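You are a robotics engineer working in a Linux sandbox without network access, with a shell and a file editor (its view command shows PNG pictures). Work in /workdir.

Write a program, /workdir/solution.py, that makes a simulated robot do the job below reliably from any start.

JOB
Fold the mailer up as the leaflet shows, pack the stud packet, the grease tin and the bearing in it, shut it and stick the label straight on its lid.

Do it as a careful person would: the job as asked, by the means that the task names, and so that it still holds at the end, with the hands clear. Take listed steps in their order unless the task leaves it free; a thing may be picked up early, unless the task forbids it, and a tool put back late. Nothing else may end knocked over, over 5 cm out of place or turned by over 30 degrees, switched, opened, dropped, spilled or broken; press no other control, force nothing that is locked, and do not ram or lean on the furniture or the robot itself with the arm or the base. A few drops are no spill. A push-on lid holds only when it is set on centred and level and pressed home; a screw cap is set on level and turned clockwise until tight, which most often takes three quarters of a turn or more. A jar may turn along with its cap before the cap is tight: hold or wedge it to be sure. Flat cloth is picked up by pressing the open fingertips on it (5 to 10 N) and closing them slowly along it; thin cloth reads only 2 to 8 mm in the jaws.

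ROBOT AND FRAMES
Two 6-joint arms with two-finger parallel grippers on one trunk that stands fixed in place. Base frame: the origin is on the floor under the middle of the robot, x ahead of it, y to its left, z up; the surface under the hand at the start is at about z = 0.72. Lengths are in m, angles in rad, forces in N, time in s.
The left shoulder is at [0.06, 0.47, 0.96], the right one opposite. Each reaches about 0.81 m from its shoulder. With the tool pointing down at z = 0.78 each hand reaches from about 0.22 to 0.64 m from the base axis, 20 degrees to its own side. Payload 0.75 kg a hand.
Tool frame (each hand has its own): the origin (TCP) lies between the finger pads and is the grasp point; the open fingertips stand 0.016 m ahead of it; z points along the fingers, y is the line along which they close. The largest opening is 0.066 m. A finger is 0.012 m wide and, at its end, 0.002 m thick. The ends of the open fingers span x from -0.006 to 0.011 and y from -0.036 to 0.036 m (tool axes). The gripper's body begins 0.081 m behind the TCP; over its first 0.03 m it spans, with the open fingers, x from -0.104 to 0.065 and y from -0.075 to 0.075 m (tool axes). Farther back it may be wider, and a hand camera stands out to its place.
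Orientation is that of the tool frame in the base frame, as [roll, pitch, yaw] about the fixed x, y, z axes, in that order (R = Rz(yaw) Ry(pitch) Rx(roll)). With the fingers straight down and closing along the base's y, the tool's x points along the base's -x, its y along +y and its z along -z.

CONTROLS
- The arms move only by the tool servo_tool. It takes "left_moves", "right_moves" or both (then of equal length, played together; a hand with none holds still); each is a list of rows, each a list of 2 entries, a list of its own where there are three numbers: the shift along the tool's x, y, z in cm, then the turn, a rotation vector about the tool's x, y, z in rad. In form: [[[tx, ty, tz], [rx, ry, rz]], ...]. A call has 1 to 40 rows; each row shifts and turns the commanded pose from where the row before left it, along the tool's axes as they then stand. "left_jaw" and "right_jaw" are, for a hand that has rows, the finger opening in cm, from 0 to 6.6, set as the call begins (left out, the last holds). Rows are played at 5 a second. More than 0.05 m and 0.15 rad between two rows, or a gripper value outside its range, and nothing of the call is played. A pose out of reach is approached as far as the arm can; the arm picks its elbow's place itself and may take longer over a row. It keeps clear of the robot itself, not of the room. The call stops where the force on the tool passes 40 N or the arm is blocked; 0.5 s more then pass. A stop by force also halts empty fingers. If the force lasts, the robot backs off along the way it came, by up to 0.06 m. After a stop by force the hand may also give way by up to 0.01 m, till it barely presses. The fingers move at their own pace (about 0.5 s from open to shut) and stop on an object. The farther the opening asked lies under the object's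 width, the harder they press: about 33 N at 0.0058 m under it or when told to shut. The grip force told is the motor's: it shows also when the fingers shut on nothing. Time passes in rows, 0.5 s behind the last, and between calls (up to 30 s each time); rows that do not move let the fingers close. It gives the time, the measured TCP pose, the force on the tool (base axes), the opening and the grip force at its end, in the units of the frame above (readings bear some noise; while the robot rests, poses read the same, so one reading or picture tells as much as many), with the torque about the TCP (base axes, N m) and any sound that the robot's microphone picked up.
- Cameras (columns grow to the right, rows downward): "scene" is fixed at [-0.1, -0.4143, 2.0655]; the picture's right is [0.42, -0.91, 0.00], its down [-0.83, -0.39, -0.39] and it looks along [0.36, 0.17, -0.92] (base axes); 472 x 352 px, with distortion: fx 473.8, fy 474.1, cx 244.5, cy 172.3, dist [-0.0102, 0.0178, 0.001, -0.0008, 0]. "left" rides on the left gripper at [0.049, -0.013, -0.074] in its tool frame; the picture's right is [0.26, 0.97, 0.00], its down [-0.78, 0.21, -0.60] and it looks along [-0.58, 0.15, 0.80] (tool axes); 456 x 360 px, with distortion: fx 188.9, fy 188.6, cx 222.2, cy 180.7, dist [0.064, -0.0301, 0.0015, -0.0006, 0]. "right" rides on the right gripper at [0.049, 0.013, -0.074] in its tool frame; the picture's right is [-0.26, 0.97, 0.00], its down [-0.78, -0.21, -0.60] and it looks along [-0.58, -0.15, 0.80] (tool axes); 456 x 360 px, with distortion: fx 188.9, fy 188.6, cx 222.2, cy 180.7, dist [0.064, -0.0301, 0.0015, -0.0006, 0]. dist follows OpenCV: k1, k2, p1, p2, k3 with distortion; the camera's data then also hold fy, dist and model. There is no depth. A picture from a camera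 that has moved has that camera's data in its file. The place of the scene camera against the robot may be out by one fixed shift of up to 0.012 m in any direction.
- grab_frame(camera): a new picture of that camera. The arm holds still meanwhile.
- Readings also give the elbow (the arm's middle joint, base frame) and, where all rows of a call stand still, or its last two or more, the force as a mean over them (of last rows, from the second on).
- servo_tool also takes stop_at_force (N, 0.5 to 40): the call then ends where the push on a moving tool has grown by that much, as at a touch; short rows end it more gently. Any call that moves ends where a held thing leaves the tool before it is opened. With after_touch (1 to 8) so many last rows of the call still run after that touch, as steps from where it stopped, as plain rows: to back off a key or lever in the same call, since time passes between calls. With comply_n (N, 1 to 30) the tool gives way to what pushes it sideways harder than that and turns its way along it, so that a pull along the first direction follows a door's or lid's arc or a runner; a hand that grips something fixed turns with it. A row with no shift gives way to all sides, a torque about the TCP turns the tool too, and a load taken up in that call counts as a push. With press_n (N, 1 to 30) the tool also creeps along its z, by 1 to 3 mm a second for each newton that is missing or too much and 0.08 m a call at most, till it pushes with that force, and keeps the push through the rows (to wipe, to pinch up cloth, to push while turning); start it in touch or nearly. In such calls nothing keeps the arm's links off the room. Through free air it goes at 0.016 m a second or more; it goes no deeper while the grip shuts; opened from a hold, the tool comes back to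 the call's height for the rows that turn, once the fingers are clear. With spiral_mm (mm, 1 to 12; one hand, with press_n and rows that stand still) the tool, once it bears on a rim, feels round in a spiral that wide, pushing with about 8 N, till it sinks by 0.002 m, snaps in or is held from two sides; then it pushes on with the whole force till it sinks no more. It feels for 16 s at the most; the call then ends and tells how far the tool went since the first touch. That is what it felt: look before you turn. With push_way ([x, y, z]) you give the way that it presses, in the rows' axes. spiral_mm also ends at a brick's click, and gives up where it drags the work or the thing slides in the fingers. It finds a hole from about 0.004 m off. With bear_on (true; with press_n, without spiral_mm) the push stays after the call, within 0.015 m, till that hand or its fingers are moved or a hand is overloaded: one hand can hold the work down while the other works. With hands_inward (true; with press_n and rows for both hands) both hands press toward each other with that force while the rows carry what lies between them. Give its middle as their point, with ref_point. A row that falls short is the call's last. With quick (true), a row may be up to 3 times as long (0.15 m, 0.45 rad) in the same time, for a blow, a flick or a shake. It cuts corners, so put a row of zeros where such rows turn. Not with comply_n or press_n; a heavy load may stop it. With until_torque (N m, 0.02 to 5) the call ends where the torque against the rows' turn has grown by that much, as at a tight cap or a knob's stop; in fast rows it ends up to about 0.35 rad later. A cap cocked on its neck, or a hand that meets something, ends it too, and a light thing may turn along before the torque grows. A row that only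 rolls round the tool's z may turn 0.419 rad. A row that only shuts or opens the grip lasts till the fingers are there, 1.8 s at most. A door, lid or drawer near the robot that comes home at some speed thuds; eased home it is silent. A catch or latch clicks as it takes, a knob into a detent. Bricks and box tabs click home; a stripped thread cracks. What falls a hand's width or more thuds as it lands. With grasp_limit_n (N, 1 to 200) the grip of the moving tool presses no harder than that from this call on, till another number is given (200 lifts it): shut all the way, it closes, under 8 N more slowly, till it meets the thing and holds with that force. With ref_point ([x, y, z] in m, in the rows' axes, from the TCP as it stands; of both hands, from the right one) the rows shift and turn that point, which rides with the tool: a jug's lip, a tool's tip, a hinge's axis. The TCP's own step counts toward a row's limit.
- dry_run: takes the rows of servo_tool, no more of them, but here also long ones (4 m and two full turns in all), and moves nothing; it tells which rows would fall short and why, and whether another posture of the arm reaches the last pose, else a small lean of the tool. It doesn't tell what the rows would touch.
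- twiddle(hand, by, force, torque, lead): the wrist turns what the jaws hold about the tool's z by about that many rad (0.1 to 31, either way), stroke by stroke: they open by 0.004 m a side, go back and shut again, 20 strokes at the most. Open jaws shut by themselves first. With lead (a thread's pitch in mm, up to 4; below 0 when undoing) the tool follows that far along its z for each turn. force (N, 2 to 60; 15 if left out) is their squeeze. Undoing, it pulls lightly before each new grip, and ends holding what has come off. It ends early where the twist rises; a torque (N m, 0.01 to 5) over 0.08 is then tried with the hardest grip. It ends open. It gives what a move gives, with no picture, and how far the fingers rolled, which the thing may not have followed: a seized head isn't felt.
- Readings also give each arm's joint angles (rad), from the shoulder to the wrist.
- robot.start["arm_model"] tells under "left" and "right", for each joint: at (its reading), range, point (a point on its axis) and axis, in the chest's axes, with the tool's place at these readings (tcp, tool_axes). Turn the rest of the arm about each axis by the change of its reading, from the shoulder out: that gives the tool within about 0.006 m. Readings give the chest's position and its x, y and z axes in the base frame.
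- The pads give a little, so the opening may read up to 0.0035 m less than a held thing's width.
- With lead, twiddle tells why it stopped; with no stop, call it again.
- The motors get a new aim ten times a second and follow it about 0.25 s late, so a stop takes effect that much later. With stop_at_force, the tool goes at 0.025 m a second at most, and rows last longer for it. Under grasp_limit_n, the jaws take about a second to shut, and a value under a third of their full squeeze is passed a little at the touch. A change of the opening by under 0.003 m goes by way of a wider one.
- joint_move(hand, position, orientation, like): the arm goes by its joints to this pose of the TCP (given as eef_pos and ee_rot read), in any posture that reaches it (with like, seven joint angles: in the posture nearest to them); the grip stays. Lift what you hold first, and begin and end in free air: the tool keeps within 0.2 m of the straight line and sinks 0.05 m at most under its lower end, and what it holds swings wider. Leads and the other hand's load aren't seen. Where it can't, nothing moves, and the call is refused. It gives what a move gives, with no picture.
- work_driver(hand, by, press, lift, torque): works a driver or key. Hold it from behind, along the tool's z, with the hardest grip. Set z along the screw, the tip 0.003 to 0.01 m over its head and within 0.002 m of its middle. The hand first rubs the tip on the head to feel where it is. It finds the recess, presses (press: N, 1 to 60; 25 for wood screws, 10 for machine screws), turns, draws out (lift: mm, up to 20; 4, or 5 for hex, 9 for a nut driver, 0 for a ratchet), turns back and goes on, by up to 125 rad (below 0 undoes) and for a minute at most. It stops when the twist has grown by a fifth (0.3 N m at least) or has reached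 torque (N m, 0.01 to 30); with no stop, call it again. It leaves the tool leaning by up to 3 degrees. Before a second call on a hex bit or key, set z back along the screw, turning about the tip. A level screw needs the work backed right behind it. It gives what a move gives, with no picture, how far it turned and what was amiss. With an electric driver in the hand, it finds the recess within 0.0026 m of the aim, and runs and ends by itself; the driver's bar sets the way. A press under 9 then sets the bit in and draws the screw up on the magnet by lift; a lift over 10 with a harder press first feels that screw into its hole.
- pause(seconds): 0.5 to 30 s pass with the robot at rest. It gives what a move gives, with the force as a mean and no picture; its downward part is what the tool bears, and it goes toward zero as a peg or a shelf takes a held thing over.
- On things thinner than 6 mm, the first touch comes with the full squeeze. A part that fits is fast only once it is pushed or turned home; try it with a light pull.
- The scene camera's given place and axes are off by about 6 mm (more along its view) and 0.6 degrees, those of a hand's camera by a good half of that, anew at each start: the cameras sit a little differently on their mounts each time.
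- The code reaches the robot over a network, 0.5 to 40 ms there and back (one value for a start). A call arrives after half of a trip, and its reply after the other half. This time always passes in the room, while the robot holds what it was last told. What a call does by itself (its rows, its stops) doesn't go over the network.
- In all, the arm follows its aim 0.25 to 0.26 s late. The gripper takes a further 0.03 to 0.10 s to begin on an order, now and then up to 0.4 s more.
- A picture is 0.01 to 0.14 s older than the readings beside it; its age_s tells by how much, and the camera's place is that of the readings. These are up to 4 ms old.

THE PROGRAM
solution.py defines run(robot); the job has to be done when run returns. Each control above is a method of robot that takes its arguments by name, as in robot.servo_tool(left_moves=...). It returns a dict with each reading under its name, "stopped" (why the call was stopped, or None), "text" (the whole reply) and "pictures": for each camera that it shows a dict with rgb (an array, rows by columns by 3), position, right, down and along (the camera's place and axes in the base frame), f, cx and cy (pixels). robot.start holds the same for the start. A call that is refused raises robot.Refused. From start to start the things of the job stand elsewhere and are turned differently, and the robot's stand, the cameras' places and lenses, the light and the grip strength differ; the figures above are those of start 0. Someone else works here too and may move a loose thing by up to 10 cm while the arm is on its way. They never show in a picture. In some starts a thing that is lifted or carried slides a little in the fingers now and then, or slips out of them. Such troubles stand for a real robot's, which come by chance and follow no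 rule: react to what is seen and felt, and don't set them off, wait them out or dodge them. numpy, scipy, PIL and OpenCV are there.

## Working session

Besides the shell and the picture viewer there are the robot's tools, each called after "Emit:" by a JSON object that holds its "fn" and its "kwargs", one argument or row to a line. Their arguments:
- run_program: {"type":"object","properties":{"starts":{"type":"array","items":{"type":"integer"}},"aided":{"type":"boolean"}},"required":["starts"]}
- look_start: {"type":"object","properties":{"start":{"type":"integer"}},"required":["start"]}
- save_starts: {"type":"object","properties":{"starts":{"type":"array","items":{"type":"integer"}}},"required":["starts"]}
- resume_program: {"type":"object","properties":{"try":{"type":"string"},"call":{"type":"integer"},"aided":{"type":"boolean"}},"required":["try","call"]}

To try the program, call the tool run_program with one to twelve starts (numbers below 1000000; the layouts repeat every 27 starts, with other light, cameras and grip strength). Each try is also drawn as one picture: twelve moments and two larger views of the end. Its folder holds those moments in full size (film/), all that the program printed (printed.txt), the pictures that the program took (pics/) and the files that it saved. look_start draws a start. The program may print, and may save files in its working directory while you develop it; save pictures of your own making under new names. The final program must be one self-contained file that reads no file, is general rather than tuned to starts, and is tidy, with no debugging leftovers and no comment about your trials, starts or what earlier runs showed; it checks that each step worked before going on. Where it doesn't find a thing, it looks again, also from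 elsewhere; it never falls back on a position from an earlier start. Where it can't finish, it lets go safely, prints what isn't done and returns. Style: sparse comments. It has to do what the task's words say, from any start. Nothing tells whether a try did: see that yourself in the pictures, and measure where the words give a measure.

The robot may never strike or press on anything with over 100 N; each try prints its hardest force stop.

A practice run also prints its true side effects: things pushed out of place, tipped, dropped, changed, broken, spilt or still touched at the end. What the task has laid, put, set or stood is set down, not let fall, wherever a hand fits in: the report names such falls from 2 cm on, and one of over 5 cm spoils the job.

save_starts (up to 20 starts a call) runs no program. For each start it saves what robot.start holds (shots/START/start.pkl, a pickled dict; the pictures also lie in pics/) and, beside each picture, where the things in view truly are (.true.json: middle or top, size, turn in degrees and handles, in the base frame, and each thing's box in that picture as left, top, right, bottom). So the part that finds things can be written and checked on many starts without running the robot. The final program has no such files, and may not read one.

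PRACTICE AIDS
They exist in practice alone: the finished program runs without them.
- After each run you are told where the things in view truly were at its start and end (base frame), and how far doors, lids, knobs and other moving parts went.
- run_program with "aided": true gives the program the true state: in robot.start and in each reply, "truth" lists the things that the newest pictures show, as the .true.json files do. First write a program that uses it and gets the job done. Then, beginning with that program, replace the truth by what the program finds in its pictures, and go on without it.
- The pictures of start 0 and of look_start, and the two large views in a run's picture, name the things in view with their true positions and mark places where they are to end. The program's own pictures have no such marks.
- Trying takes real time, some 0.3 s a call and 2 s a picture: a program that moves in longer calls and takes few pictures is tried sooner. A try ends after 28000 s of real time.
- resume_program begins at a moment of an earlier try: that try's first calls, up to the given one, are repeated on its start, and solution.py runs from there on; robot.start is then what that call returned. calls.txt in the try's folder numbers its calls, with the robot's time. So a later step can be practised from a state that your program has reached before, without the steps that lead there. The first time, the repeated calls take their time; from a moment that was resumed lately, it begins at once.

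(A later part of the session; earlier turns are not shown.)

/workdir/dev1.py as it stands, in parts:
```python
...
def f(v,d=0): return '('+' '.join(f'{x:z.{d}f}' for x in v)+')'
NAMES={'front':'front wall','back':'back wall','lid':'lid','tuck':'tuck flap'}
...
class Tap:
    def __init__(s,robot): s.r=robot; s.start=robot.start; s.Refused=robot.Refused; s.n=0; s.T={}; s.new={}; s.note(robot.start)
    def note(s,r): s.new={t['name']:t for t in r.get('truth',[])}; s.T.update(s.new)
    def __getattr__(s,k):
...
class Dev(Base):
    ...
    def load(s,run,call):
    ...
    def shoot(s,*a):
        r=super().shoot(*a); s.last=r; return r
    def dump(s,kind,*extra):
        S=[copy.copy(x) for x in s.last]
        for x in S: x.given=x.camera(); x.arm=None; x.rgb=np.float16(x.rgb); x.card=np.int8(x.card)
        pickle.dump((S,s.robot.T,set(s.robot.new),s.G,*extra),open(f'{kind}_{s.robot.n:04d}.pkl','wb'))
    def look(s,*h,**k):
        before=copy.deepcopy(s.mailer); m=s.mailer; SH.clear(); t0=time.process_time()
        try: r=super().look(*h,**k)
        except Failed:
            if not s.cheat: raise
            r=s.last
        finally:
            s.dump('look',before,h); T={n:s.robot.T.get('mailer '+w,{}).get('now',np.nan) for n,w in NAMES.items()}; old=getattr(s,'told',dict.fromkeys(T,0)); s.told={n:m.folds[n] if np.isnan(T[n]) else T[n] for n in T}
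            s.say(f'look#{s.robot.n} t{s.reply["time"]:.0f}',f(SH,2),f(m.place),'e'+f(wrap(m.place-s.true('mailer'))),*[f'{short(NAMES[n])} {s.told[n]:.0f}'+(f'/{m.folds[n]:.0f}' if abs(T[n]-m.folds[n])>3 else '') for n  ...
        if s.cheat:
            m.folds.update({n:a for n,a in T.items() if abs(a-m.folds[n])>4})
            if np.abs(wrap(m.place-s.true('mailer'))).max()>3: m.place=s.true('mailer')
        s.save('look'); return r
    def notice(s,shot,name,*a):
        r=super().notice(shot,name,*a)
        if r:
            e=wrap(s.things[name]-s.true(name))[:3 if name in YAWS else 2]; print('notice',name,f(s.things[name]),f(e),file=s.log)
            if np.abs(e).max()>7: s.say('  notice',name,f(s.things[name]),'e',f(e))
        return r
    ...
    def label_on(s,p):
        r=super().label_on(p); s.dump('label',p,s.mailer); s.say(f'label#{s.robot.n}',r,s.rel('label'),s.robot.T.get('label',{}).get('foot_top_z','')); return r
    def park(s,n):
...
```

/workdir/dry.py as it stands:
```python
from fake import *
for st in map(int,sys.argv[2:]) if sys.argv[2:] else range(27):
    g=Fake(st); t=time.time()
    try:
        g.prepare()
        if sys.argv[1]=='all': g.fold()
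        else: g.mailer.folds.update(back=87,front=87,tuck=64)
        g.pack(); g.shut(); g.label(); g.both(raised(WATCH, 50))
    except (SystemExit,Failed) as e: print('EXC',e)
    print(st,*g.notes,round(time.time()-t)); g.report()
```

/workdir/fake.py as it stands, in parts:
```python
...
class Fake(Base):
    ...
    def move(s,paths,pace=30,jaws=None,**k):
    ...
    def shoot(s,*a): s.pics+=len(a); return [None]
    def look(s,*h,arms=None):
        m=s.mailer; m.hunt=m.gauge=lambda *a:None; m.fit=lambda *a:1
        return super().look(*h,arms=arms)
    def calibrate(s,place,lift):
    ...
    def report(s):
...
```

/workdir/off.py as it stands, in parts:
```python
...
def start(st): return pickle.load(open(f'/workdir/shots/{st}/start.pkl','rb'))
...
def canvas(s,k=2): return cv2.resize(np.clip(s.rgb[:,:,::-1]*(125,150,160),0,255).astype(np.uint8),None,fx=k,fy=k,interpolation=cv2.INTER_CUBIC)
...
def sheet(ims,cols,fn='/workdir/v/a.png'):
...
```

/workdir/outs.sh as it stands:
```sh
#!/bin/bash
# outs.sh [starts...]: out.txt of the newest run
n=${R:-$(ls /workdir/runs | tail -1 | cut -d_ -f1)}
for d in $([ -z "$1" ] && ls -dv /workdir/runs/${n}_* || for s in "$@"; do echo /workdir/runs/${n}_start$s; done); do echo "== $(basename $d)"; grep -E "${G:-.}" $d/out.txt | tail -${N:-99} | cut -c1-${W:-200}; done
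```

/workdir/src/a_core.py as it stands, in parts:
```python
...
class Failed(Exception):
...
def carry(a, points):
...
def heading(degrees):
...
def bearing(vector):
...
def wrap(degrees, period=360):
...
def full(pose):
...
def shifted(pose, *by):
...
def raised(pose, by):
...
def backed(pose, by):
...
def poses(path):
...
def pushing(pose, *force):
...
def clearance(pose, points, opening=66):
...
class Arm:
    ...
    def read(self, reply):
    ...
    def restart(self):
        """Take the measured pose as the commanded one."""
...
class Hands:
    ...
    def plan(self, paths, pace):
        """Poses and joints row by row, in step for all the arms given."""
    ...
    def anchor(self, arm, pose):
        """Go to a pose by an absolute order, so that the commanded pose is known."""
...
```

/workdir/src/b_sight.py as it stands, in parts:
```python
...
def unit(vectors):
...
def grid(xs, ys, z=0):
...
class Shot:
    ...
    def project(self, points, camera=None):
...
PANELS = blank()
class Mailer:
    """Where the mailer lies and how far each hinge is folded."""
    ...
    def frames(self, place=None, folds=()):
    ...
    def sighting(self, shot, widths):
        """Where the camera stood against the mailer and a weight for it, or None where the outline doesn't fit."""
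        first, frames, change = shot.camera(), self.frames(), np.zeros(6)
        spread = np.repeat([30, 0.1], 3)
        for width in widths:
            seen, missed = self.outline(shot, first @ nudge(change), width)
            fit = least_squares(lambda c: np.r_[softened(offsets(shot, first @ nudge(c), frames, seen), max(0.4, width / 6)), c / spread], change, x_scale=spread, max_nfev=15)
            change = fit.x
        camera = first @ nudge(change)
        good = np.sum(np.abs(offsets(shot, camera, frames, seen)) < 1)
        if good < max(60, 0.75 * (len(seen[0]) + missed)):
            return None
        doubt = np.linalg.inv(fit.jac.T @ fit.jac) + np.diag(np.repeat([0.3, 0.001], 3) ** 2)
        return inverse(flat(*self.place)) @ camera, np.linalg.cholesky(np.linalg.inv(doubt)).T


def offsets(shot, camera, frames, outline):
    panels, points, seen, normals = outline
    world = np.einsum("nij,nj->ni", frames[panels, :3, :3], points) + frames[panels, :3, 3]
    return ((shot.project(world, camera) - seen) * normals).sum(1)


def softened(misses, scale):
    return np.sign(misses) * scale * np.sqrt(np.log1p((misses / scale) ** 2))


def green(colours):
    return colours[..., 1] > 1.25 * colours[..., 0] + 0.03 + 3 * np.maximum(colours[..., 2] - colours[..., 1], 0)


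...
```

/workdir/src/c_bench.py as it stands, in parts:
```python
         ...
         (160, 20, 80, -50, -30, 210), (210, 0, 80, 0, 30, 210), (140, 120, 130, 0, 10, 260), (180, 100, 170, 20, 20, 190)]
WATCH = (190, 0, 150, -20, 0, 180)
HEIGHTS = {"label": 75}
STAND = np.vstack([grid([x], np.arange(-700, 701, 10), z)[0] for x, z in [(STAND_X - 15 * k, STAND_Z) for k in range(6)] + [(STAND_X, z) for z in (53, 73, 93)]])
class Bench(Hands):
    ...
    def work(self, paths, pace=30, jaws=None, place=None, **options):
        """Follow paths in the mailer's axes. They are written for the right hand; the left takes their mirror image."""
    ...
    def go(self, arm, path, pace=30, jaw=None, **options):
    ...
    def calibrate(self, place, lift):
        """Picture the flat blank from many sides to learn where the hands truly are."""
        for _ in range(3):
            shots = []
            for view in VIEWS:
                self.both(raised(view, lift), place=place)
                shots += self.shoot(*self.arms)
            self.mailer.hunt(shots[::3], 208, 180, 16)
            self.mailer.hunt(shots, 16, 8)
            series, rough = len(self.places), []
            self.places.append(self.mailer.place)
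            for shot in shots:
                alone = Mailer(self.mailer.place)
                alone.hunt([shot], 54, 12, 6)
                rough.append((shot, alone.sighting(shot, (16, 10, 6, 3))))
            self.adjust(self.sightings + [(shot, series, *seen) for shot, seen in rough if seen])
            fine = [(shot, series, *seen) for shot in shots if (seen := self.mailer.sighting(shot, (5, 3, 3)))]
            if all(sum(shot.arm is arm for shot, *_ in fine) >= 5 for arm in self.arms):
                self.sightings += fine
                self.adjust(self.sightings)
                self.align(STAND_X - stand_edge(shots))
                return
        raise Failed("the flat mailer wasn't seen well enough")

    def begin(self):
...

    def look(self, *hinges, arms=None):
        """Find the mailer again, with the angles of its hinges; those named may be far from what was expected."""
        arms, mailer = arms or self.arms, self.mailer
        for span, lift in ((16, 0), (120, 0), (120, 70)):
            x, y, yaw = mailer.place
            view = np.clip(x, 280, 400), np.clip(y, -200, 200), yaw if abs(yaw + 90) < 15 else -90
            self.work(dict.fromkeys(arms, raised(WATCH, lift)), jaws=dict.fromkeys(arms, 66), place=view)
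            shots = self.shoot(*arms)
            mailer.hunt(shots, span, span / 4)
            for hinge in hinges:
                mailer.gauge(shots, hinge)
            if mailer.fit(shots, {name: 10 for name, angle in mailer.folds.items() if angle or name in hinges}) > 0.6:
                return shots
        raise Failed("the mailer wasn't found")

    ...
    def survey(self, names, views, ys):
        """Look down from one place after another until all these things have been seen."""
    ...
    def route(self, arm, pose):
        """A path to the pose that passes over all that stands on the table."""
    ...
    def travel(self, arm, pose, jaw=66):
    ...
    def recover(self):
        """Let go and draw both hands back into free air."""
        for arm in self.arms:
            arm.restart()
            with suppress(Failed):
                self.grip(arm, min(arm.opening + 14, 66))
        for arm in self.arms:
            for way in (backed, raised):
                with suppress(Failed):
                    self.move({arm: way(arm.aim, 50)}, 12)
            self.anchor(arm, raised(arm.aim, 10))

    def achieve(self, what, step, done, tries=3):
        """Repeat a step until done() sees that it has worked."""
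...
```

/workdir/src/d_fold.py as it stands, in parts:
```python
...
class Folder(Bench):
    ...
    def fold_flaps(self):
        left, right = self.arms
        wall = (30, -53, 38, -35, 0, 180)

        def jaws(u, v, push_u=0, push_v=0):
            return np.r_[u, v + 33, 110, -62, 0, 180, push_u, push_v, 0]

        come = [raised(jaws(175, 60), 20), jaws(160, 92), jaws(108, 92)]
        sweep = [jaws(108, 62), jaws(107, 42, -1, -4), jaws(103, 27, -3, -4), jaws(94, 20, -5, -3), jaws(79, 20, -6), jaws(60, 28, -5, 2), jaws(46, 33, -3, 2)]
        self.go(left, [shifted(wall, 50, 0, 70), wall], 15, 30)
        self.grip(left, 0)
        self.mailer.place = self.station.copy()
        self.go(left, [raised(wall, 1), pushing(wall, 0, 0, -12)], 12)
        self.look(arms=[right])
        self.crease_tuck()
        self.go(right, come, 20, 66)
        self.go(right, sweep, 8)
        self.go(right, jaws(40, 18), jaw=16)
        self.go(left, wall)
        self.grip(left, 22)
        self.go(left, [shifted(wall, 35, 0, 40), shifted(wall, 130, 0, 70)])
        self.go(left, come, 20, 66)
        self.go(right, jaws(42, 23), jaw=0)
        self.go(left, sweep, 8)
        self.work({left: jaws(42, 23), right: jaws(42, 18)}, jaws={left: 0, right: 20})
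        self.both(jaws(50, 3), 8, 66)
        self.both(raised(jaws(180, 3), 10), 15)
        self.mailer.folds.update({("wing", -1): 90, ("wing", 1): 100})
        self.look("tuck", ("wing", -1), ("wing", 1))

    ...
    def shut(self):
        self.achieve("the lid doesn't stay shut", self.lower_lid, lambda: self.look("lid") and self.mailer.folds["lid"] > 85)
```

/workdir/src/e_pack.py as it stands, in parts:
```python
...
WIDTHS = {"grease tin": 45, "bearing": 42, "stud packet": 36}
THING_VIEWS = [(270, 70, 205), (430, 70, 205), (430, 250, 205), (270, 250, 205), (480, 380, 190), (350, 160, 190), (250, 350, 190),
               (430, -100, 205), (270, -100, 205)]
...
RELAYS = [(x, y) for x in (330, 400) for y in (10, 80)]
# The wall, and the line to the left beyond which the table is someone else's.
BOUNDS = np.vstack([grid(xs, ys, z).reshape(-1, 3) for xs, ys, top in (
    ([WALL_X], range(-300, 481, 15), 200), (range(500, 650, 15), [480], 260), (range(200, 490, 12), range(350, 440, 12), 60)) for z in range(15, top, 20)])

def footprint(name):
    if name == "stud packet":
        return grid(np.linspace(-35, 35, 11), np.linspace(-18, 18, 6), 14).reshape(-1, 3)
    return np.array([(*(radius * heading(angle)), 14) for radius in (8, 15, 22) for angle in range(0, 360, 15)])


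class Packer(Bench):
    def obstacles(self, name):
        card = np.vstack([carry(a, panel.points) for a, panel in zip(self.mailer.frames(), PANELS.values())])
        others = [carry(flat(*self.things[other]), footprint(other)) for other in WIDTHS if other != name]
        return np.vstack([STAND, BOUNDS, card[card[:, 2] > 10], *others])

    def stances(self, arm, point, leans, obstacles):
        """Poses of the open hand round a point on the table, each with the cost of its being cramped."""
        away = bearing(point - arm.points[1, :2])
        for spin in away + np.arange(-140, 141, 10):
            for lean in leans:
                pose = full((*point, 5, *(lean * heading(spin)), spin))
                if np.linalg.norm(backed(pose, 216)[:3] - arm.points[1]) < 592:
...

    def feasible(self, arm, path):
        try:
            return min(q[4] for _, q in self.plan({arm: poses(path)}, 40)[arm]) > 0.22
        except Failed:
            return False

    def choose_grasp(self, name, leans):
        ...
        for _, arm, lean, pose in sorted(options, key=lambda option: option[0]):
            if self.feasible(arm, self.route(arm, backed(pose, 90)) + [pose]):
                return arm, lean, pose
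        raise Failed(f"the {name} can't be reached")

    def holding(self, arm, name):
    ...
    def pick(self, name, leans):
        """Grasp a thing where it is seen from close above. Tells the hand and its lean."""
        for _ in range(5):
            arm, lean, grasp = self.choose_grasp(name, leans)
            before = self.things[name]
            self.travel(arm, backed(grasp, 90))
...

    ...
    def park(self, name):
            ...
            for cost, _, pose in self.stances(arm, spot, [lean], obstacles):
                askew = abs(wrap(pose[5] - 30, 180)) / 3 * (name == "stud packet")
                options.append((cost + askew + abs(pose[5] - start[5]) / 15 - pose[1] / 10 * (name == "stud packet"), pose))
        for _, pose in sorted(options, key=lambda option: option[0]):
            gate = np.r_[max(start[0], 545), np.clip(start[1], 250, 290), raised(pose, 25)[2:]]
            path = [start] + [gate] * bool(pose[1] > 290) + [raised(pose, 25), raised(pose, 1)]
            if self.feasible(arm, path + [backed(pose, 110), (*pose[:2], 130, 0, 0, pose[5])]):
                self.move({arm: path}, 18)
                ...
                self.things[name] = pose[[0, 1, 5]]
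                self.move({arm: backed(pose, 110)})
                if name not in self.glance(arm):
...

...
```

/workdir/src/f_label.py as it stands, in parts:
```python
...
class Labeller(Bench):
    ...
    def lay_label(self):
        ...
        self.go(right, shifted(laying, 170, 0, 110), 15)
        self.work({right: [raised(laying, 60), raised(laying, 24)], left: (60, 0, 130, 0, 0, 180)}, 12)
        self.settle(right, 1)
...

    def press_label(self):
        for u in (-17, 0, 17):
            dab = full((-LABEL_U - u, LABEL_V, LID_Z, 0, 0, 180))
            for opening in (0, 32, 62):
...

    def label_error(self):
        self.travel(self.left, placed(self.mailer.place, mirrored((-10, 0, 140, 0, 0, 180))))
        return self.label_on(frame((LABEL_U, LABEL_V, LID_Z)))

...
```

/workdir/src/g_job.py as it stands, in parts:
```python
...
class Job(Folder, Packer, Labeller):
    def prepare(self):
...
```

```bash
cd /workdir; ./outs.sh; grep -v adjust runs/061_start0/log.txt | sed -n '30,75p' | cut -c1-120
```

```text
== 061_start0
cal (301.0 -116.2 -80.8) gauge (0.0 -2.2)
RECOVER#46 Failed("the grease tin isn't in the fingers") ['clear_table:113', 'park:84', 'park:88', 'pick:71']
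  parked#67 bearing (585 382 0)
  parked#77 stud packet (582 315 224)
RECOVER#77 Failed("the grease tin can't be reached") ['clear_table:113', 'park:84', 'park:88', 'pick:61', 'choose_grasp:53']
  notice stud packet (576 309 224) e (-5 -8 1)
RECOVER#94 Failed("the grease tin can't be reached") ['clear_table:113', 'park:84', 'park:88', 'pick:61', 'choose_grasp:53']
  notice stud packet (576 309 224) e (-5 -8 1)
RECOVER#109 Failed("the grease tin can't be reached") ['clear_table:113', 'park:84', 'park:88', 'pick:61', 'choose_grasp:53']
  notice stud packet (576 309 224) e (-5 -8 1)
RECOVER#124 Failed("the grease tin can't be reached") ['clear_table:113', 'park:84', 'park:88', 'pick:61', 'choose_grasp:53']
EXC Failed("the right hand can't reach [ 270. -402.  497.   -2.   -0.   -0.]") [('run', 5), ('prepare', 10), ('clear_table', 115), ('recover', 86), ('recover', 155), ('anchor', 308), ('plan', 268)]
== 061_start5
cal (391.0 -95.4 -123.3) gauge (-1.0 -6.4)
  notice bearing (357 262 0) e (7 2)
  parked#51 grease tin (584 382 0)
  notice grease tin (585 380 0) e (8 -5)
  parked#61 bearing (584 315 0)
  notice grease tin (579 371 0) e (2 -14)
  notice stud packet (585 250 40) e (2 -8 0)
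  parked#71 stud packet (585 250 40)
look#75 t122 (0.96) (391 -96 -123) e(0 0 0) cpu0
look#83 t137 (0.98) (390 21 -95) e(2 0 -1) cpu0
look#91 t150 (0.98) (387 27 -92) e(2 0 -1) cpu0
cal (382.9 28.0 -92.2) gauge (-3.1 -6.0)
look#135 t214 (0.95) (385 28 -92) e(0 0 -1) fw 11 cpu0
look#148 t248 (0.91) (385 28 -93) e(0 0 -1) fw 83 cpu0
look#157 t259 (0.92) (335 60 -90) e(1 0 -1) cpu0
look#169 t281 (0.90) (337 59 -90) e(0 1 0) llw 15 cpu0
look#191 t364 (0.90) (336 57 -90) e(1 0 -1) bw 39/74 llw 2 cpu0
RECOVER#197 Failed("the wing isn't in the fingers") ['carry_back:133']
look#210 t405 (0.89) (333 37 -90) e(1 -1 -1) bw 73 cpu0
look#219 t416 (0.93) (381 27 -91) e(0 0 -1) cpu0
look#237 t458 (0.94) (380 29 -91) e(-1 0 -1) fw 71 bw 65 rfe 88 rbe 86/93 cpu0
look#255 t499 (0.95) (379 27 -91) e(1 -1 -1) lfe 93/99 lbe 90/98 llw -3 cpu0
look#267 t522 (0.96) (378 27 -91) e(0 -1 -1) riw 12 cpu0
look#288 t559 (0.93) (383 21 -90) e(0 -1 -1) fw 90 bw 88 row 90/93 rwt 88 riw 92 lfe 80/93 lbe 78/90 cpu0
look#299 t582 (0.93) (383 21 -90) e(1 -1 0) lfe 105/79 liw 13 cpu0
look#320 t616 (0.96) (382 23 -91) e(0 0 -1) lfe 90/105 lbe 90/77 low 90/93 lwt 80/87 liw 100/93 cpu0
look#326 t623 (0.85) (380 27 -90) e(-2 4 -1) cpu0
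look#349 t676 (0.89) (387 2 -87) e(-1 0 0) tf 62/127 rlw 102/96 llw 90/103 cpu1
look#373 t726 (0.90) (388 1 -90) e(-1 0 0) cpu0
  packed grease tin True gr(28 23 11 114) be(-318 186 8 -35) st(-257 192 8 130)
look#393 t773 (0.87) (385 0 -90) e(-2 -1 -1) cpu0
  packed bearing True gr(30 25 11 116) be(23 -18 11 20) st(-254 198 8 129)
look#410 t806 (0.83) (385 0 -90) e(-2 -1 -1) cpu0
  packed stud packet True gr(30 25 11 116) be(23 -18 11 20) st(-28 -3 11 89)
look#428 t832 (0.96) (386 0 -91) e(-1 0 -1) bw 91 l 91/84 tf 88/85 rlw 102/90 cpu0
label#446 [ 0.3  0.7 -1. ] la(20 0 80 -1)t24 [0.788, 0.812]
label#456 [-2.4  0.7 -0.3] la(19 -1 62 0)t3 [0.78, 0.784]
EXC Failed("the left hand can't reach [385. -37.  76.   0.   0. -91.]") [('run', 5), ('label', 84), ('press_label', 75), ('go', 29), ('work', 26), ('move', 275), ('plan', 268)]
#43 L(-115 261 76) e(0 0 2) F(-6 -3 2) M(0 0 0) 
notice grease tin (592 21 0) (-5 -1)
#45 L(-89 310 5) e(0 1 1) F(-8 -5 3) M(0 0 0) 
#46 L(-89 310 5) e(0 2 1) F(-6 -3 1) M(0 0 0) 
RECOVER#46 Failed("the grease tin isn't in the fingers") ['clear_table:113', 'park:84', 'park:88', 'pick:71']
#47 L(-89 311 6) e(2 2 5) F(-1 -2 -2) o14 M(0 0 0) 
#48 R(277 -77 262) e(0 0 1) F(0 1 -1) M(0 0 0) 
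#49 L(-104 284 46) e(4 5 13) F(8 5 -4) o14 M(0 0 0) 
#50 L(-104 284 96) e(3 2 14) F(1 2 -3) o14 M(0 0 0) 
#51 M(0 0 0) 
#52 R(277 -78 312) e(0 0 5) F(0 0 -3) M(0 0 0) 
#53 R(277 -78 362) e(0 0 4) F(0 -3 -2) M(0 0 0) 
#54 M(0 0 0) 
#55 L(-189 -1 205) e(0 -1 -1) F(6 2 0) M(0 0 0) 
#56 L(-189 -1 205) e(0 -1 -1) F(5 2 0) M(0 0 0) 
notice grease tin (650 -12 0) (-7 -1)
notice bearing (416 57 0) (-3 -2)
notice stud packet (328 166 244) (-2 -4 2)
#58 L(-153 141 95) e(0 2 0) F(0 0 1) M(0 0 0) 
#59 L(-153 141 95) e(0 2 0) F(1 0 2) M(0 0 0) 
notice grease tin (650 -12 0) (-7 -1)
notice bearing (417 57 0) (-1 -2)
#61 L(-153 142 5) e(0 1 0) F(-6 -4 1) M(0 0 0) 
#62 L(-153 142 5) e(1 2 0) F(-3 -3 1) o41 M(0 0 0) 
#63 L(-445 356 6) e(0 1 1) F(-2 -6 1) o41 M(0 0 0) 
#64 L(-445 356 6) e(1 1 1) F(-1 -2 0) M(0 0 0) 
#65 L(-445 356 115) e(-1 0 0) F(-1 1 -3) M(0 0 0) 
#66 L(-445 356 115) e(-1 0 0) F(-1 -1 -3) M(0 0 0) 
notice bearing (585 382 0) (1 -3)
notice stud packet (333 174 240) (3 3 -2)
  parked#67 bearing (585 382 0)
ck 67 park
#68 L(-281 78 95) e(2 0 -1) F(1 1 2) M(0 0 0) 
#69 L(-281 78 95) e(1 0 -1) F(1 0 1) M(0 0 0) 
notice stud packet (330 170 240) (0 -1 -2)
#71 L(-277 74 5) e(0 3 2) F(-1 0 1) M(0 0 0) 
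#72 L(-277 74 5) e(-1 2 0) F(-2 0 3) o35 M(0 0 0) 
#73 L(-381 346 6) e(0 1 0) F(-4 -6 1) o35 M(0 0 0) 
#74 L(-381 346 6) e(0 1 0) F(-1 -3 0) M(0 0 0) 
#75 L(-381 346 115) e(0 1 -2) F(0 -1 -2) M(0 0 0) 
#76 L(-381 346 115) e(0 0 -2) F(0 0 -2) M(0 0 0) 
notice bearing (585 380 0) (1 -5)
notice stud packet (582 315 224) (1 -2 1)
  parked#77 stud packet (582 315 224)
ck 77 park
RECOVER#77 Failed("the grease tin can't be reached") ['clear_table:113', 'park:84', 'park:88', 'pick:61', 'choose_grasp:
```

```bash
cd /workdir && cat > lk.py <<'E'
"""offline replay of looks"""
import sys; sys.path.insert(0,'/workdir')
from dev1 import *
from off import canvas,dots,sheet
def get(fn):
    S,T,new,G,*x=pickle.load(open(fn,'rb'))
    for s in S: s.rgb=np.float32(s.rgb); s.card=np.float32(s.card)
    return S,T,new,G,*x
def truem(T,G,m0):
    m=Mailer(np.r_[np.array(T['mailer']['centre'][:2])*1000+G,T['mailer']['yaw']])
    for n,w in NAMES.items(): m.folds[n]=T.get('mailer '+w,{}).get('now',m0.folds[n])
    return m
def draw(s,m,k=1):
    im=canvas(s,k)
    if m:
        for a,p in zip(m.frames(),PANELS.values()): cv2.polylines(im,[np.int32(((s.project(carry(a,p.corners))+.5)*k-.5)*8)],True,(0,0,255),1,cv2.LINE_AA,3)
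    return im[::-1,::-1]
if __name__=='__main__':
    ims=[]
    for a in sys.argv[2:]:
        S,T,new,G,m,h=get(glob.glob(f'/workdir/runs/{sys.argv[1]}/look_{int(a):04d}.pkl')[0]); ims+=[draw(s,truem(T,G,m)) for s in S]
    sheet(ims,4 if len(ims)>6 else 3 if len(ims)>4 else 2)
E
python3 lk.py 061_start5 255 349 428
```

```text
(no output)
```

View /workdir/v/a.png

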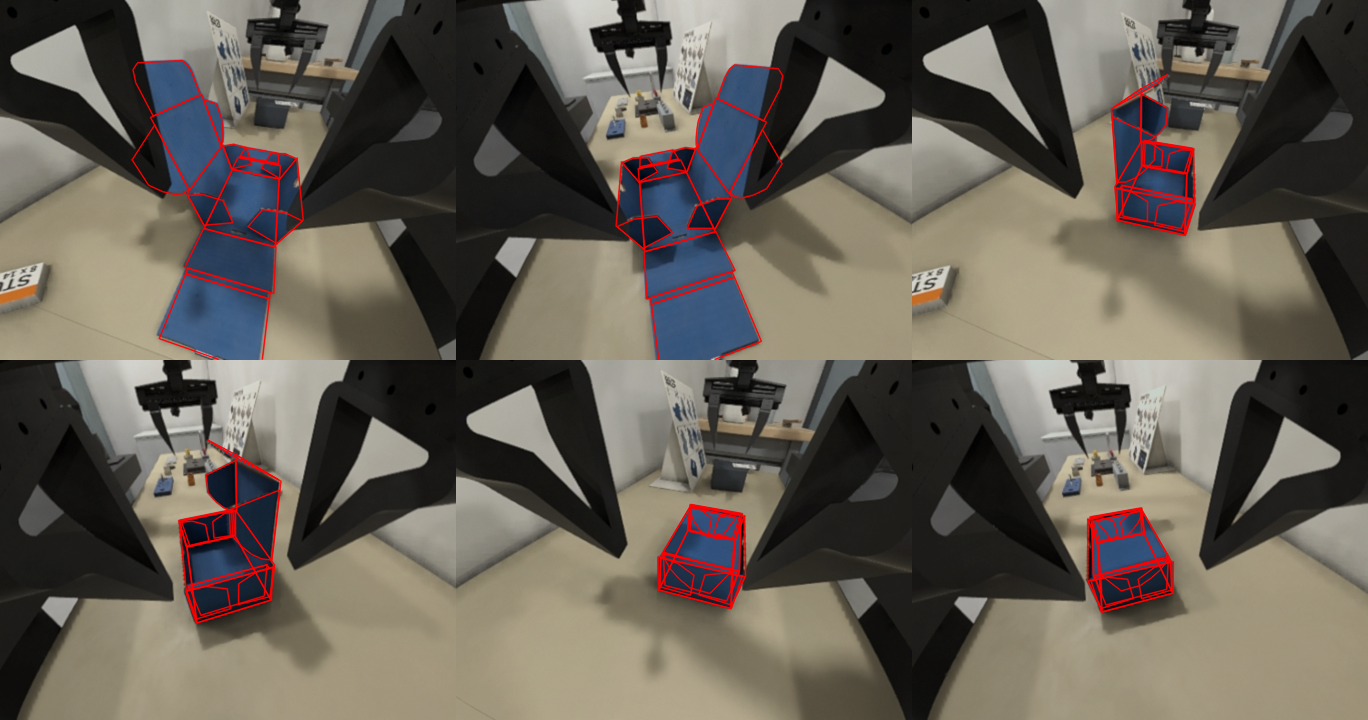

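```bash
cd /workdir && python3 - <<'E'
def sub(p,*pairs):
    s=open(p).read()
    for a,b in pairs:
        assert a in s,(p,a); s=s.replace(a,b)
    open(p,'w').write(s)
open('ed.py','w').write('''def sub(p,*pairs):
    s=open(p).read()
    for a,b in pairs:
        assert a in s,(p,a); s=s.replace(a,b)
    open(p,'w').write(s)
def cut(p,a,b,new):
    s=open(p).read(); i=s.index(a); j=s.index(b,i+1) if b else len(s); open(p,'w').write(s[:i]+new+s[j:])
''')
from ed import *
sub('src/c_bench.py',("def look(self, *hinges, arms=None):","def look(self, *hinges, arms=None, views=()):"),
('''            view = np.clip(x, 280, 400), np.clip(y, -200, 200), yaw if abs(yaw + 90) < 15 else -90
            self.work(dict.fromkeys(arms, raised(WATCH, lift)), jaws=dict.fromkeys(arms, 66), place=view)
            shots = self.shoot(*arms)
''','''            place, shots = (np.clip(x, 280, 400), np.clip(y, -200, 200), yaw if abs(yaw + 90) < 15 else -90), []
            for view in (*views, WATCH):
                self.work(dict.fromkeys(arms, raised(view, lift)), jaws=dict.fromkeys(arms, 66), place=place)
                shots += self.shoot(*arms)
'''),("            arm.restart()\n",""),
('''            for way in (backed, raised):
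                with suppress(Failed):
                    self.move({arm: way(arm.aim, 50)}, 12)
            self.anchor(arm, raised(arm.aim, 10))
''','''            for way in (backed, raised):
                with suppress(Failed):
                    self.move({arm: way(arm.aim, np.clip(240 - arm.aim[2], 0, 50))}, 12)
            with suppress(Failed):
                self.anchor(arm, raised(arm.aim, 10))
'''),
("WATCH = (190, 0, 150, -20, 0, 180)\n","WATCH, FROM_FRONT, FROM_LOW = (190, 0, 150, -20, 0, 180), (120, -70, 170, -14, 12, 140), (180, 0, 100, -68, 0, 180)\n"),
('''        for _ in range(3):
            shots = []
''','''        known = [arm.errors for arm in self.arms]
        for _ in range(3):
            shots = []
'''),('''                return
        raise Failed("the flat''','''                return
            self.left.errors, self.right.errors = known
        raise Failed("the flat'''))
sub('src/d_fold.py',('''self.look("tuck", ("wing", -1), ("wing", 1))''','''self.look("tuck", ("wing", -1), ("wing", 1), views=(FROM_LOW, FROM_FRONT))'''),('self.look("lid")','self.look("lid", views=[FROM_LOW])'),
("self.mailer.place = self.station.copy()\n        self.go(left, [raised(wall","self.mailer.place = self.station + (0, 25, 0)\n        self.go(left, [raised(wall"))
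sub('src/f_label.py',("LID_Z, 0, 0, 180))","LID_Z, -12, 0, 180))"),("(-10, 0, 140, 0, 0, 180)","(10, 0, 140, -12, 0, 180)"),("(60, 0, 130, 0, 0, 180)","(60, 0, 130, -6, 0, 180)"))
cut('src/e_pack.py',"    def stances(","    def feasible(",'''    def stances(self, arm, point, leans, obstacles, z=5, opening=66):
        """Poses of the hand round a point on the table, each with the cost of its being cramped and its lean."""
        away = bearing(point - arm.points[1, :2])
        for spin in away + np.arange(-140, 141, 10):
            for lean in leans:
                pose = full((*point, z, *(lean * heading(spin)), spin))
                if np.linalg.norm(backed(pose, 216)[:3] - arm.points[1]) < 594:
                    room = min(clearance(backed(pose, by), obstacles, opening) for by in (0, 40))
                    if room > -3:
                        yield 4 * max(12 - room, 0), lean, pose

''')
sub('src/e_pack.py',('''        raise Failed(f"the {name} can't be reached")
''','''        return None

    def rake(self, name):
        """Draw a thing that can't be grasped toward the open table under the shut fingertips."""
        way = unit((430, 200) - self.things[name][:2])
        point, obstacles = self.things[name][:2] + 8 * way, self.obstacles(name)
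        obstacles = obstacles[(obstacles[:, :2] - point) @ way > 25]
        options = [(cost + abs(lean), arm, pose) for arm in self.arms
                   for cost, lean, pose in self.stances(arm, point, range(0, 60, 8), np.r_[obstacles, STAND], 16, 0)]
        for _, arm, pose in sorted(options, key=lambda option: option[0]):
            end = shifted(pose, *(65 * way), 0, *(-0.35 * pose[3:5]))
            if self.feasible(arm, self.route(arm, raised(end, 60)) + [raised(pose, 15), pose, end]):
                self.travel(arm, raised(end, 60), 0)
                self.move({arm: [raised(pose, 15), pose, pushing(pose, 0, 0, -8), pushing(end, *(3 * way), -8), end, raised(end, 60)]}, 6)
                self.things[name] = self.things[name] + (*(65 * way), 0)
                return
        raise Failed(f"the {name} can't be reached")
'''),('''            arm, lean, grasp = self.choose_grasp(name, leans)
''','''            choice = self.choose_grasp(name, leans)
            if not choice:
                self.rake(name)
                continue
            arm, lean, grasp = choice
'''),("for _ in range(5):","for _ in range(7):"))
sub('dev1.py',("        r=super().shoot(*a); s.last=r; return r","        r=super().shoot(*a); s.last=getattr(s,'last',[])[-5:]+r; return r"),
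("def dump(s,kind,*extra):\n        S=[copy.copy(x) for x in s.last]","def dump(s,kind,n,*extra):\n        S=[copy.copy(x) for x in s.last[-n:]]"),("s.dump('look',before,h)","s.dump('look',len(k.get('arms') or s.arms)*(1+len(k.get('views',()))),before,h)"),("s.dump('label',","s.dump('label',1,"),
("s.T.update(s.new)","s.T.update(s.new); [t.update(n=s.n) for t in s.new.values()]"),
("T={n:s.robot.T.get('mailer '+w,{}).get('now',np.nan) for n,w in NAMES.items()}","T={n:t['now'] if (t:=s.robot.T.get('mailer '+w)) and t['n']>n0+1 else np.nan for n,w in NAMES.items()}"),("SH.clear(); t0=time.process_time()","SH.clear(); n0=s.robot.n"),(",f'cpu{time.process_time()-t0:.0f}'",""),
("{s.told[n]:.0f}'+","{s.told[n]:.0f}'+'?'*int(np.isnan(T[n]))+"),("if np.abs(e).max()>7","if np.abs(e).max()>15"))
E
cat > /tmp/t.py <<'E'
import sys; sys.path.insert(0,'/workdir')
from fake import *
for n,p in (('grease tin',(656,-9,0)),('stud packet',(640,10,90)),('bearing',(190,100,0)),('stud packet',(200,200,90)),('bearing',(660,200,0)),('stud packet',(400,370,0)),('bearing',(560,-90,0))):
    g=Fake(0); g.T[n].update(centre=[p[0]/1e3,p[1]/1e3,0],yaw=p[2])
    try: g.prepare()
    except (SystemExit,Failed) as e: print('EXC',e)
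    print(n,p,g.notes); g.report()
E
python3 /tmp/t.py; python3 dry.py all 2
```

```text
EXC 
grease tin (656, -9, 0) ['bel(0 1)', '>(380 -140)', 'stl(0 -118)', '>(315 -137)']
time 63.1 calls 25 pics 6
stud packet (640, 10, 90) ['grl(38 -20)', '>(250 -3)', 'stl(30 -68)', '>(380 60)', 'bel(0 61)', '>(315 -137)']
('prepare/clear_table/park/park/pick/pick', 'left') stand,wall,q4,limit,-step,q2 (125 7 30 65 -5 39)
('prepare/clear_table/park/park', 'left') stand,wall,q4,limit,-step,q2 (125 -11 16 55 -7 40)
('prepare/clear_table/park/park/pick/pick/rake', 'left') stand,wall,q4,limit,-step,q2 (177 8 17 174 -2 45)
time 134.9 calls 47 pics 12
bearing (190, 100, 0) ['grl(38 -20)', '>(250 -3)', 'stl(0 62)', '>(380 -140)', 'bel(38 -181)', '>(315 73)']
time 131.9 calls 47 pics 12
stud packet (200, 200, 90) ['grl(38 -20)', '>(250 -3)', 'bel(0 1)', '>(380 -140)', 'stl(0 -93)', '>(315 -137)']
time 134.1 calls 47 pics 12
bearing (660, 200, 0) ['bel(-15 -157)', '>(315 -157)', 'grl(38 -40)', '>(250 37)', 'stl(0 62)', '>(380 -140)']
('prepare/clear_table/park/park/pick/pick/rake/travel', 'left') stand,wall,q4,limit,-step,q2 (92 -6 62 113 -6 57)
('prepare/clear_table/park/park/pick/pick/rake', 'left') stand,wall,q4,limit,-step,q2 (235 -11 55 163 -3 33)
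('prepare/clear_table/park/park/pick/pick/travel', 'left') stand,wall,q4,limit,-step,q2 (63 -6 20 49 -7 58)
time 135.8 calls 48 pics 12
EXC there is no room to fold the mailer
stud packet (400, 370, 0) ['stl(45 25)', '>(315 33)', 'grl(38 -20)', '>(250 67)', 'ber(22 16)', '>(10 15)', 'ber(0 15)', '>(10 15)', 'ber(0 15)', '>(10 15)', 'ber(0 15)', '>(10 15)', 'ber(0 15)', '>(10 15)', 'ber(0 15)', '>(10 15)', 'ber(0 15)', '>(10 15)', 'ber(0 15)', '>(10 15)', 'ber(0 15)', '>(10 15)', 'ber(0 15)', '>(10 15)']
('prepare/clear_table/park/park', 'left') stand,wall,q4,limit,-step,q2 (57 7 35 22 -7 26)
time 157.8 calls 88 pics 26
bearing (560, -90, 0) ['grl(38 -20)', '>(250 -3)', 'stl(0 62)', '>(380 -140)', 'ber(12 47)', '>(10 45)', 'bel(0 -144)', '>(315 -137)']
time 139.5 calls 53 pics 14a_core.Failed: the grease tin can't be reached
Traceback (most recent call last):
  File "/workdir/dry.py", line 6, in <module>
    if sys.argv[1]=='all': g.fold()
                           ~~~~~~^^
  File "/workdir/src/g_job.py", line 18, in fold
    self.fold_flaps()
    ~~~~~~~~~~~~~~~^^
  File "/workdir/src/d_fold.py", line 283, in fold_flaps
    self.look("tuck", ("wing", -1), ("wing", 1), views=(FROM_LOW, FROM_FRONT))
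    ~~~~~~~~~^^^^^^^^^^^^^^^^^^^^^^^^^^^^^^^^^^^^^^^^^^^^^^^^^^^^^^^^^^^^^^^^^
TypeError: Fake.look() got an unexpected keyword argument 'views'
```

```bash
cd /workdir && python3 - <<'E'
from ed import *
cut('src/e_pack.py',"# The wall, and","def footprint",'''

def bounds(x, y):
    """Points on the wall and on the part of the table that is someone else's; both lie beyond a thing at x, y."""
    wall, line = max(WALL_X, x + 28), max(350, y + 50 if x < 520 else 0)
    blocks = ([wall], range(-300, 481, 15), 260), (range(500, 650, 15), [480], 260), (range(200, 490, 12), np.arange(line, 440, 12), 60)
    return np.vstack([grid(xs, ys, z).reshape(-1, 3) for xs, ys, top in blocks for z in range(15, top, 20)])


''')
sub('src/e_pack.py',("STAND, BOUNDS,","STAND, bounds(*self.things[name][:2]),"),
("        obstacles = obstacles[(obstacles[:, :2] - point) @ way > 25]\n",""),("np.r_[obstacles, STAND]","obstacles"),
("def feasible(self, arm, path):","def feasible(self, arm, path, obstacles, opening=66):"),
("return min(q[4] for _, q in self.plan({arm: poses(path)}, 40)[arm]) > 0.22","return all(q[4] > 0.19 and clearance(pose, obstacles, opening) > -3 for pose, q in self.plan({arm: poses(path)}, 30)[arm][2:])"),
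("pose, end]):","pose, end], obstacles, 0):"),("+ [pose]):","+ [pose], obstacles):"),
("gate = np.r_[max(start[0], 545), np.clip(start[1], 250, 290), raised(pose, 25)[2:]]\n            path = [start] + [gate] * bool(pose[1] > 290) + [raised(pose, 25), raised(pose, 1)]","path = [start, np.r_[520, 270, raised(pose, 25)[2:]], raised(pose, 25), raised(pose, 1)]\n            away = [backed(pose, 90), (525, pose[1], 125, 0, 0, pose[5])]"),
("path + [backed(pose, 110), (*pose[:2], 130, 0, 0, pose[5])]):","path + away, obstacles):"),("self.move({arm: backed(pose, 110)})","self.move({arm: away})"),("range(0, 60, 8)","range(0, 60, 4)"))
sub('fake.py',("def look(s,*h,arms=None)","def look(s,*h,**k)"),("arms=arms","**k"))
E
python3 /tmp/t.py; python3 dry.py all 2;  python3 dry.py no | grep -v ^time
```

```text
EXC 
grease tin (656, -9, 0) ['bel(0 1)', '>(380 -140)', 'stl(0 -118)', '>(315 -137)']
time 63.5 calls 25 pics 6
stud packet (640, 10, 90) ['grl(38 -20)', '>(250 -3)', 'stl(30 -68)', '>(380 60)', 'bel(0 61)', '>(315 -137)']
('prepare/clear_table/park/park/pick/pick', 'left') stand,wall,q4,limit,-step,q2 (125 7 30 65 -5 39)
('prepare/clear_table/park/park', 'left') stand,wall,q4,limit,-step,q2 (125 4 16 55 -30 40)
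('prepare/clear_table/park/park/pick/pick/rake', 'left') stand,wall,q4,limit,-step,q2 (177 8 17 174 -2 45)
time 139.3 calls 47 pics 12
bearing (190, 100, 0) ['grl(38 -20)', '>(250 -3)', 'stl(0 62)', '>(380 -140)', 'bel(38 -181)', '>(315 73)']
('prepare/clear_table/park/park', 'left') stand,wall,q4,limit,-step,q2 (14 9 16 30 -30 45)
time 135.9 calls 47 pics 12
stud packet (200, 200, 90) ['grl(38 -20)', '>(250 -3)', 'bel(0 1)', '>(380 -140)', 'stl(0 -93)', '>(315 -137)']
('prepare/clear_table/park/park', 'left') stand,wall,q4,limit,-step,q2 (11 9 16 45 -30 45)
time 136.9 calls 47 pics 12
bearing (660, 200, 0) ['bel(45 -4)', '>(250 -3)', 'grl(38 -20)', '>(380 60)', 'stl(0 62)', '>(315 -137)']
('prepare/clear_table/park/park/pick/pick', 'left') stand,wall,q4,limit,-step,q2 (59 -2 20 65 -5 45)
('prepare/clear_table/park/park', 'left') stand,wall,q4,limit,-step,q2 (59 -2 19 30 -32 45)
time 127.5 calls 45 pics 12
stud packet (400, 370, 0) ['stl(38 24)', '>(380 30)', 'grl(38 -20)', '>(250 -3)', 'bel(0 1)', '>(315 -117)']
('prepare/clear_table/park/park', 'left') stand,wall,q4,limit,-step,q2 (66 1 16 19 -30 45)
time 124.5 calls 45 pics 12
EXC 
bearing (560, -90, 0) ['grl(38 -20)', '>(250 -3)', 'stl(0 62)', '>(380 -140)', 'ber(12 47)']
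('prepare/clear_table/park/park', 'left') stand,wall,q4,limit,-step,q2 (59 9 16 45 -30 45)
time 76.1 calls 29 pics 7
2 grl(0 3) >(380 -140) bel(0 -143) >(315 -137) stl(0 48) >(250 -153) grl(-8 -140) bel(-8 -127) stl(-8 -153) 10
('prepare/clear_table/park/park', 'left') stand,wall,q4,limit,-step,q2 (7 7 23 45 -8 51)
('fold/raise_walls/push_front', 'left') stand,wall,q4,limit,-step,q2 (5 193 22 104 -9 98)
time 729.0 calls 302 pics 57
0 grl(38 -20) >(250 -3) bel(0 1) >(380 -140) stl(0 -118) >(315 -137) grl(-15 -123) bel(-15 -120) stl(-8 -147) 7
('prepare/clear_table/park/park', 'left') stand,wall,q4,limit,-step,q2 (59 9 16 45 -30 45)
1 grl(0 -35) >(380 -140) bel(12 -72) >(315 -57) stl(0 28) >(250 -153) grl(-8 -140) bel(-8 -127) stl(-8 -153) 7
('prepare/clear_table/park/park', 'left') stand,wall,q4,limit,-step,q2 (64 7 41 45 -8 37)
('label/lay_label/peel', 'right') stand,wall,q4,limit,-step,q2 (1 189 55 122 -13 137)
2 grl(0 3) >(380 -140) bel(0 -143) >(315 -137) stl(0 48) >(250 -153) grl(-8 -140) bel(-8 -127) stl(-8 -153) 7
('prepare/clear_table/park/park', 'left') stand,wall,q4,limit,-step,q2 (7 7 23 45 -8 51)
3 grl(12 2) >(315 53) bel(0 54) >(380 -140) stl(12 -114) >(250 57) grl(-8 -127) bel(-8 -150) stl(-15 -123) 7
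('prepare/clear_table/park/park', 'left') stand,wall,q4,limit,-step,q2 (12 6 27 45 -9 35)
('label/lay_label/peel', 'right') stand,wall,q4,limit,-step,q2 (4 233 57 117 -13 133)
4 stl(0 9) >(380 -140) grl(0 -143) >(250 -153) bel(0 -97) >(315 -137) grl(-8 -143) bel(-8 -127) stl(-15 -140) 7
('prepare/clear_table/park/park', 'left') stand,wall,q4,limit,-step,q2 (37 7 27 45 -8 51)
5 grl(0 -5) >(380 -140) bel(0 -135) >(315 -137) stl(45 -22) >(250 37) grl(-8 -140) bel(-8 -127) stl(-8 -143) 8
6 grl(0 -7) >(380 -140) stl(0 -164) >(315 -157) bel(0 -156) >(250 -133) grl(-15 -120) bel(-15 -123) stl(-8 -157) 7
('prepare/clear_table/park/park', 'left') stand,wall,q4,limit,-step,q2 (59 6 36 35 -8 51)
7 bel(0 -141) >(380 -140) stl(0 -50) >(315 -137) grl(0 -135) >(250 -133) grl(-15 -123) bel(-15 -120) stl(-8 -147) 7
('shut/lower_lid', 'left') stand,wall,q4,limit,-step,q2 (96 25 32 12 -12 69)
8 grl(0 0) >(380 -140) stl(-15 -168) >(250 -153) bel(22 -161) >(315 -57) grl(-8 -140) bel(-8 -127) stl(-8 -153) 7
9 bel(12 -3) >(380 -60) grl(0 -60) >(315 -137) stl(0 -101) >(250 -153) grl(-8 -127) bel(-8 -150) stl(-8 -153) 6
('prepare/clear_table/park/park', 'left') stand,wall,q4,limit,-step,q2 (67 7 42 45 -9 46)
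10 stl(0 -50) >(380 -140) bel(0 -142) >(250 -153) grl(0 -149) >(315 -137) grl(-15 -127) bel(-8 -153) stl(-15 -140) 9
('prepare/clear_table/park/park', 'left') stand,wall,q4,limit,-step,q2 (36 7 33 45 -8 51)
11 bel(0 3) >(380 -140) stl(0 -13) >(315 -137) grl(-15 -34) >(250 -123) grl(-15 -123) bel(-15 -120) stl(-8 -147) 8
12 stl(0 67) >(380 -140) bel(0 -135) >(250 -153) grl(0 -150) >(315 -137) grl(-15 -127) bel(-8 -153) stl(-15 -140) 7
('prepare/clear_table/park/park', 'left') stand,wall,q4,limit,-step,q2 (51 7 47 45 -8 51)
13 bel(0 -4) >(380 -140) grl(0 -142) >(315 -137) stl(0 75) >(250 -153) grl(-8 -127) bel(-8 -150) stl(-8 -153) 6
('prepare/clear_table/park/park', 'left') stand,wall,q4,limit,-step,q2 (35 7 26 45 -8 51)
14 grl(0 2) >(380 -140) bel(0 -140) >(315 -137) stl(0 -34) >(250 -153) grl(-8 -140) bel(-8 -127) stl(-8 -153) 7
('prepare/clear_table/park/park', 'left') stand,wall,q4,limit,-step,q2 (68 7 49 45 -8 51)
('label/lay_label/peel', 'right') stand,wall,q4,limit,-step,q2 (5 249 58 112 -10 122)
15 grl(0 3) >(380 -140) bel(0 -138) >(315 -137) stl(0 -106) >(250 -153) grl(-15 -130) bel(-8 -127) stl(-8 -153) 8
('prepare/clear_table/park/park', 'left') stand,wall,q4,limit,-step,q2 (31 7 37 45 -8 51)
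16 grl(0 1) >(380 -140) stl(0 -122) >(315 -137) bel(30 -63) >(250 57) grl(-15 -120) bel(-15 -123) stl(-8 -147) 6
17 bel(0 0) >(380 -140) stl(0 -159) >(315 -157) grl(22 -157) >(250 57) grl(-15 -123) bel(-15 -120) stl(-8 -157) 8
('prepare/clear_table/park/park', 'left') stand,wall,q4,limit,-step,q2 (22 6 39 35 -7 37)
18 grl(0 76) >(380 130) stl(12 7) >(315 53) bel(-15 37) >(250 117) grl(-15 -120) bel(-15 -123) stl(-15 -127) 7
('prepare/clear_table/park/park', 'left') stand,wall,q4,limit,-step,q2 (15 6 38 21 -6 40)
19 grl(0 63) >(380 -140) bel(0 -135) >(315 -137) stl(0 -116) >(250 -153) grl(-8 -140) bel(-8 -127) stl(-8 -153) 6
('prepare/clear_table/park/park', 'left') stand,wall,q4,limit,-step,q2 (42 7 35 45 -8 51)
20 stl(0 -36) >(380 -140) bel(0 -144) >(250 -153) grl(30 -154) >(315 -57) grl(-15 -127) bel(-8 -153) stl(-15 -140) 6
('prepare/clear_table/park/park', 'left') stand,wall,q4,limit,-step,q2 (23 7 25 39 -13 51)
21 grl(0 1) >(380 -140) bel(0 -94) >(315 -137) stl(0 -92) >(250 -153) grl(-8 -140) bel(-8 -127) stl(-8 -153) 6
('prepare/clear_table/park/park', 'left') stand,wall,q4,limit,-step,q2 (24 7 27 45 -8 51)
22 grl(-15 -151) >(380 -150) stl(0 -32) >(315 -137) bel(0 -47) >(250 -133) grl(-15 -120) bel(-15 -123) stl(-8 -147) 6
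23 grl(0 1) >(380 -140) bel(0 -135) >(315 -137) stl(0 15) >(250 -153) grl(-8 -140) bel(-8 -127) stl(-8 -153) 6
('prepare/clear_table/park/park', 'left') stand,wall,q4,limit,-step,q2 (27 7 28 45 -8 51)
24 bel(22 2) >(250 57) grl(0 57) >(380 -140) stl(22 -151) >(315 63) grl(-15 -120) bel(-15 -123) stl(-15 -127) 6
('label/lay_label/peel', 'right') stand,wall,q4,limit,-step,q2 (5 190 60 119 -9 124)
25 bel(0 -2) >(380 -140) grl(30 -62) >(250 -63) stl(0 -72) >(315 -137) grl(-15 -123) bel(-15 -120) stl(-8 -147) 7
26 stl(12 -91) >(315 53) bel(0 54) >(380 130) grl(0 96) >(250 -133) grl(-15 -123) bel(-15 -120) stl(-15 -127) 7
('prepare/clear_table/park/park', 'left') stand,wall,q4,limit,-step,q2 (63 6 35 21 -8 38)
('label/lay_label/peel', 'right') stand,wall,q4,limit,-step,q2 (5 205 53 112 -12 139)a_core.Failed: the grease tin can't be reached
a_core.Failed: there is no room to put the bearing aside
```

```bash
cd /workdir && python3 - <<'E'
from ed import *
sub('src/e_pack.py',("path = [start, np.r_[520, 270, raised(pose, 25)[2:]], raised(pose, 25), raised(pose, 1)]\n            away = [backed(pose, 90), (525, pose[1], 125, 0, 0, pose[5])]",
"gate = (520, 270) if arm is self.left else pose[:2]\n            path = [start, np.r_[gate, raised(pose, 25)[2:]], raised(pose, 25), raised(pose, 1)]\n            away = [backed(pose, 90), (gate[0], pose[1], 125, 0, 0, pose[5])]"),
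("""                askew = abs(wrap(pose[5] - 30, 180)) / 3 * (name == "stud packet")
                options.append((cost + askew + abs(pose[5] - start[5]) / 15 - pose[1] / 10 * (name == "stud packet"), pose))""",
"""                cost += abs(pose[5] - start[5]) / 15 + max(lean - abs(pose[5] + 20) / 2, 0)
                options.append((cost + (abs(wrap(pose[5] - 30, 180)) / 3 - pose[1] / 10) * (name == "stud packet"), pose))"""))
E
cat > /tmp/t2.py <<'E'
import sys; sys.path.insert(0,'/workdir')
from fake import *
g=Fake(0); g.begin(); g.survey(WIDTHS,THING_VIEWS,(0,1)); n='grease tin'; g.things[n]=np.array([656.,-9,0]); a=g.right; ob=g.obstacles(n); way = unit((430, 200) - g.things[n][:2]); pt=g.things[n][:2]+8*way
for c,l,pose in g.stances(a,pt,range(0,60,4),ob,16,0):
    end = shifted(pose, *(65 * way), 0, *(-0.35 * pose[3:5]))
    try: print(l,f(pose),min(q[4] for p,q in g.plan({a:g.route(a, raised(end, 60)) + [raised(pose, 15), pose, end]},30)[a]))
    except Failed as e: print(l,f(pose),e)
E
python3 /tmp/t2.py
```

```text
52 (650 -4 16 46 25 28 0 0 0) the right hand can't reach [582.  30. 110.  30.  16.  28.]
56 (650 -4 16 49 27 28 0 0 0) the right hand can't reach [591.  35.  93.  32.  17.  28.]
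52 (650 -4 16 41 32 38 0 0 0) the right hand can't reach [585.  26. 110.  27.  21.  38.]
56 (650 -4 16 44 35 38 0 0 0) the right hand can't reach [593.  33.  93.  29.  23.  38.]
52 (650 -4 16 35 39 48 0 0 0) the right hand can't reach [587.  24. 110.  22.  25.  48.]
56 (650 -4 16 37 42 48 0 0 0) the right hand can't reach [594.  31.  93.  24.  27.  48.]
```

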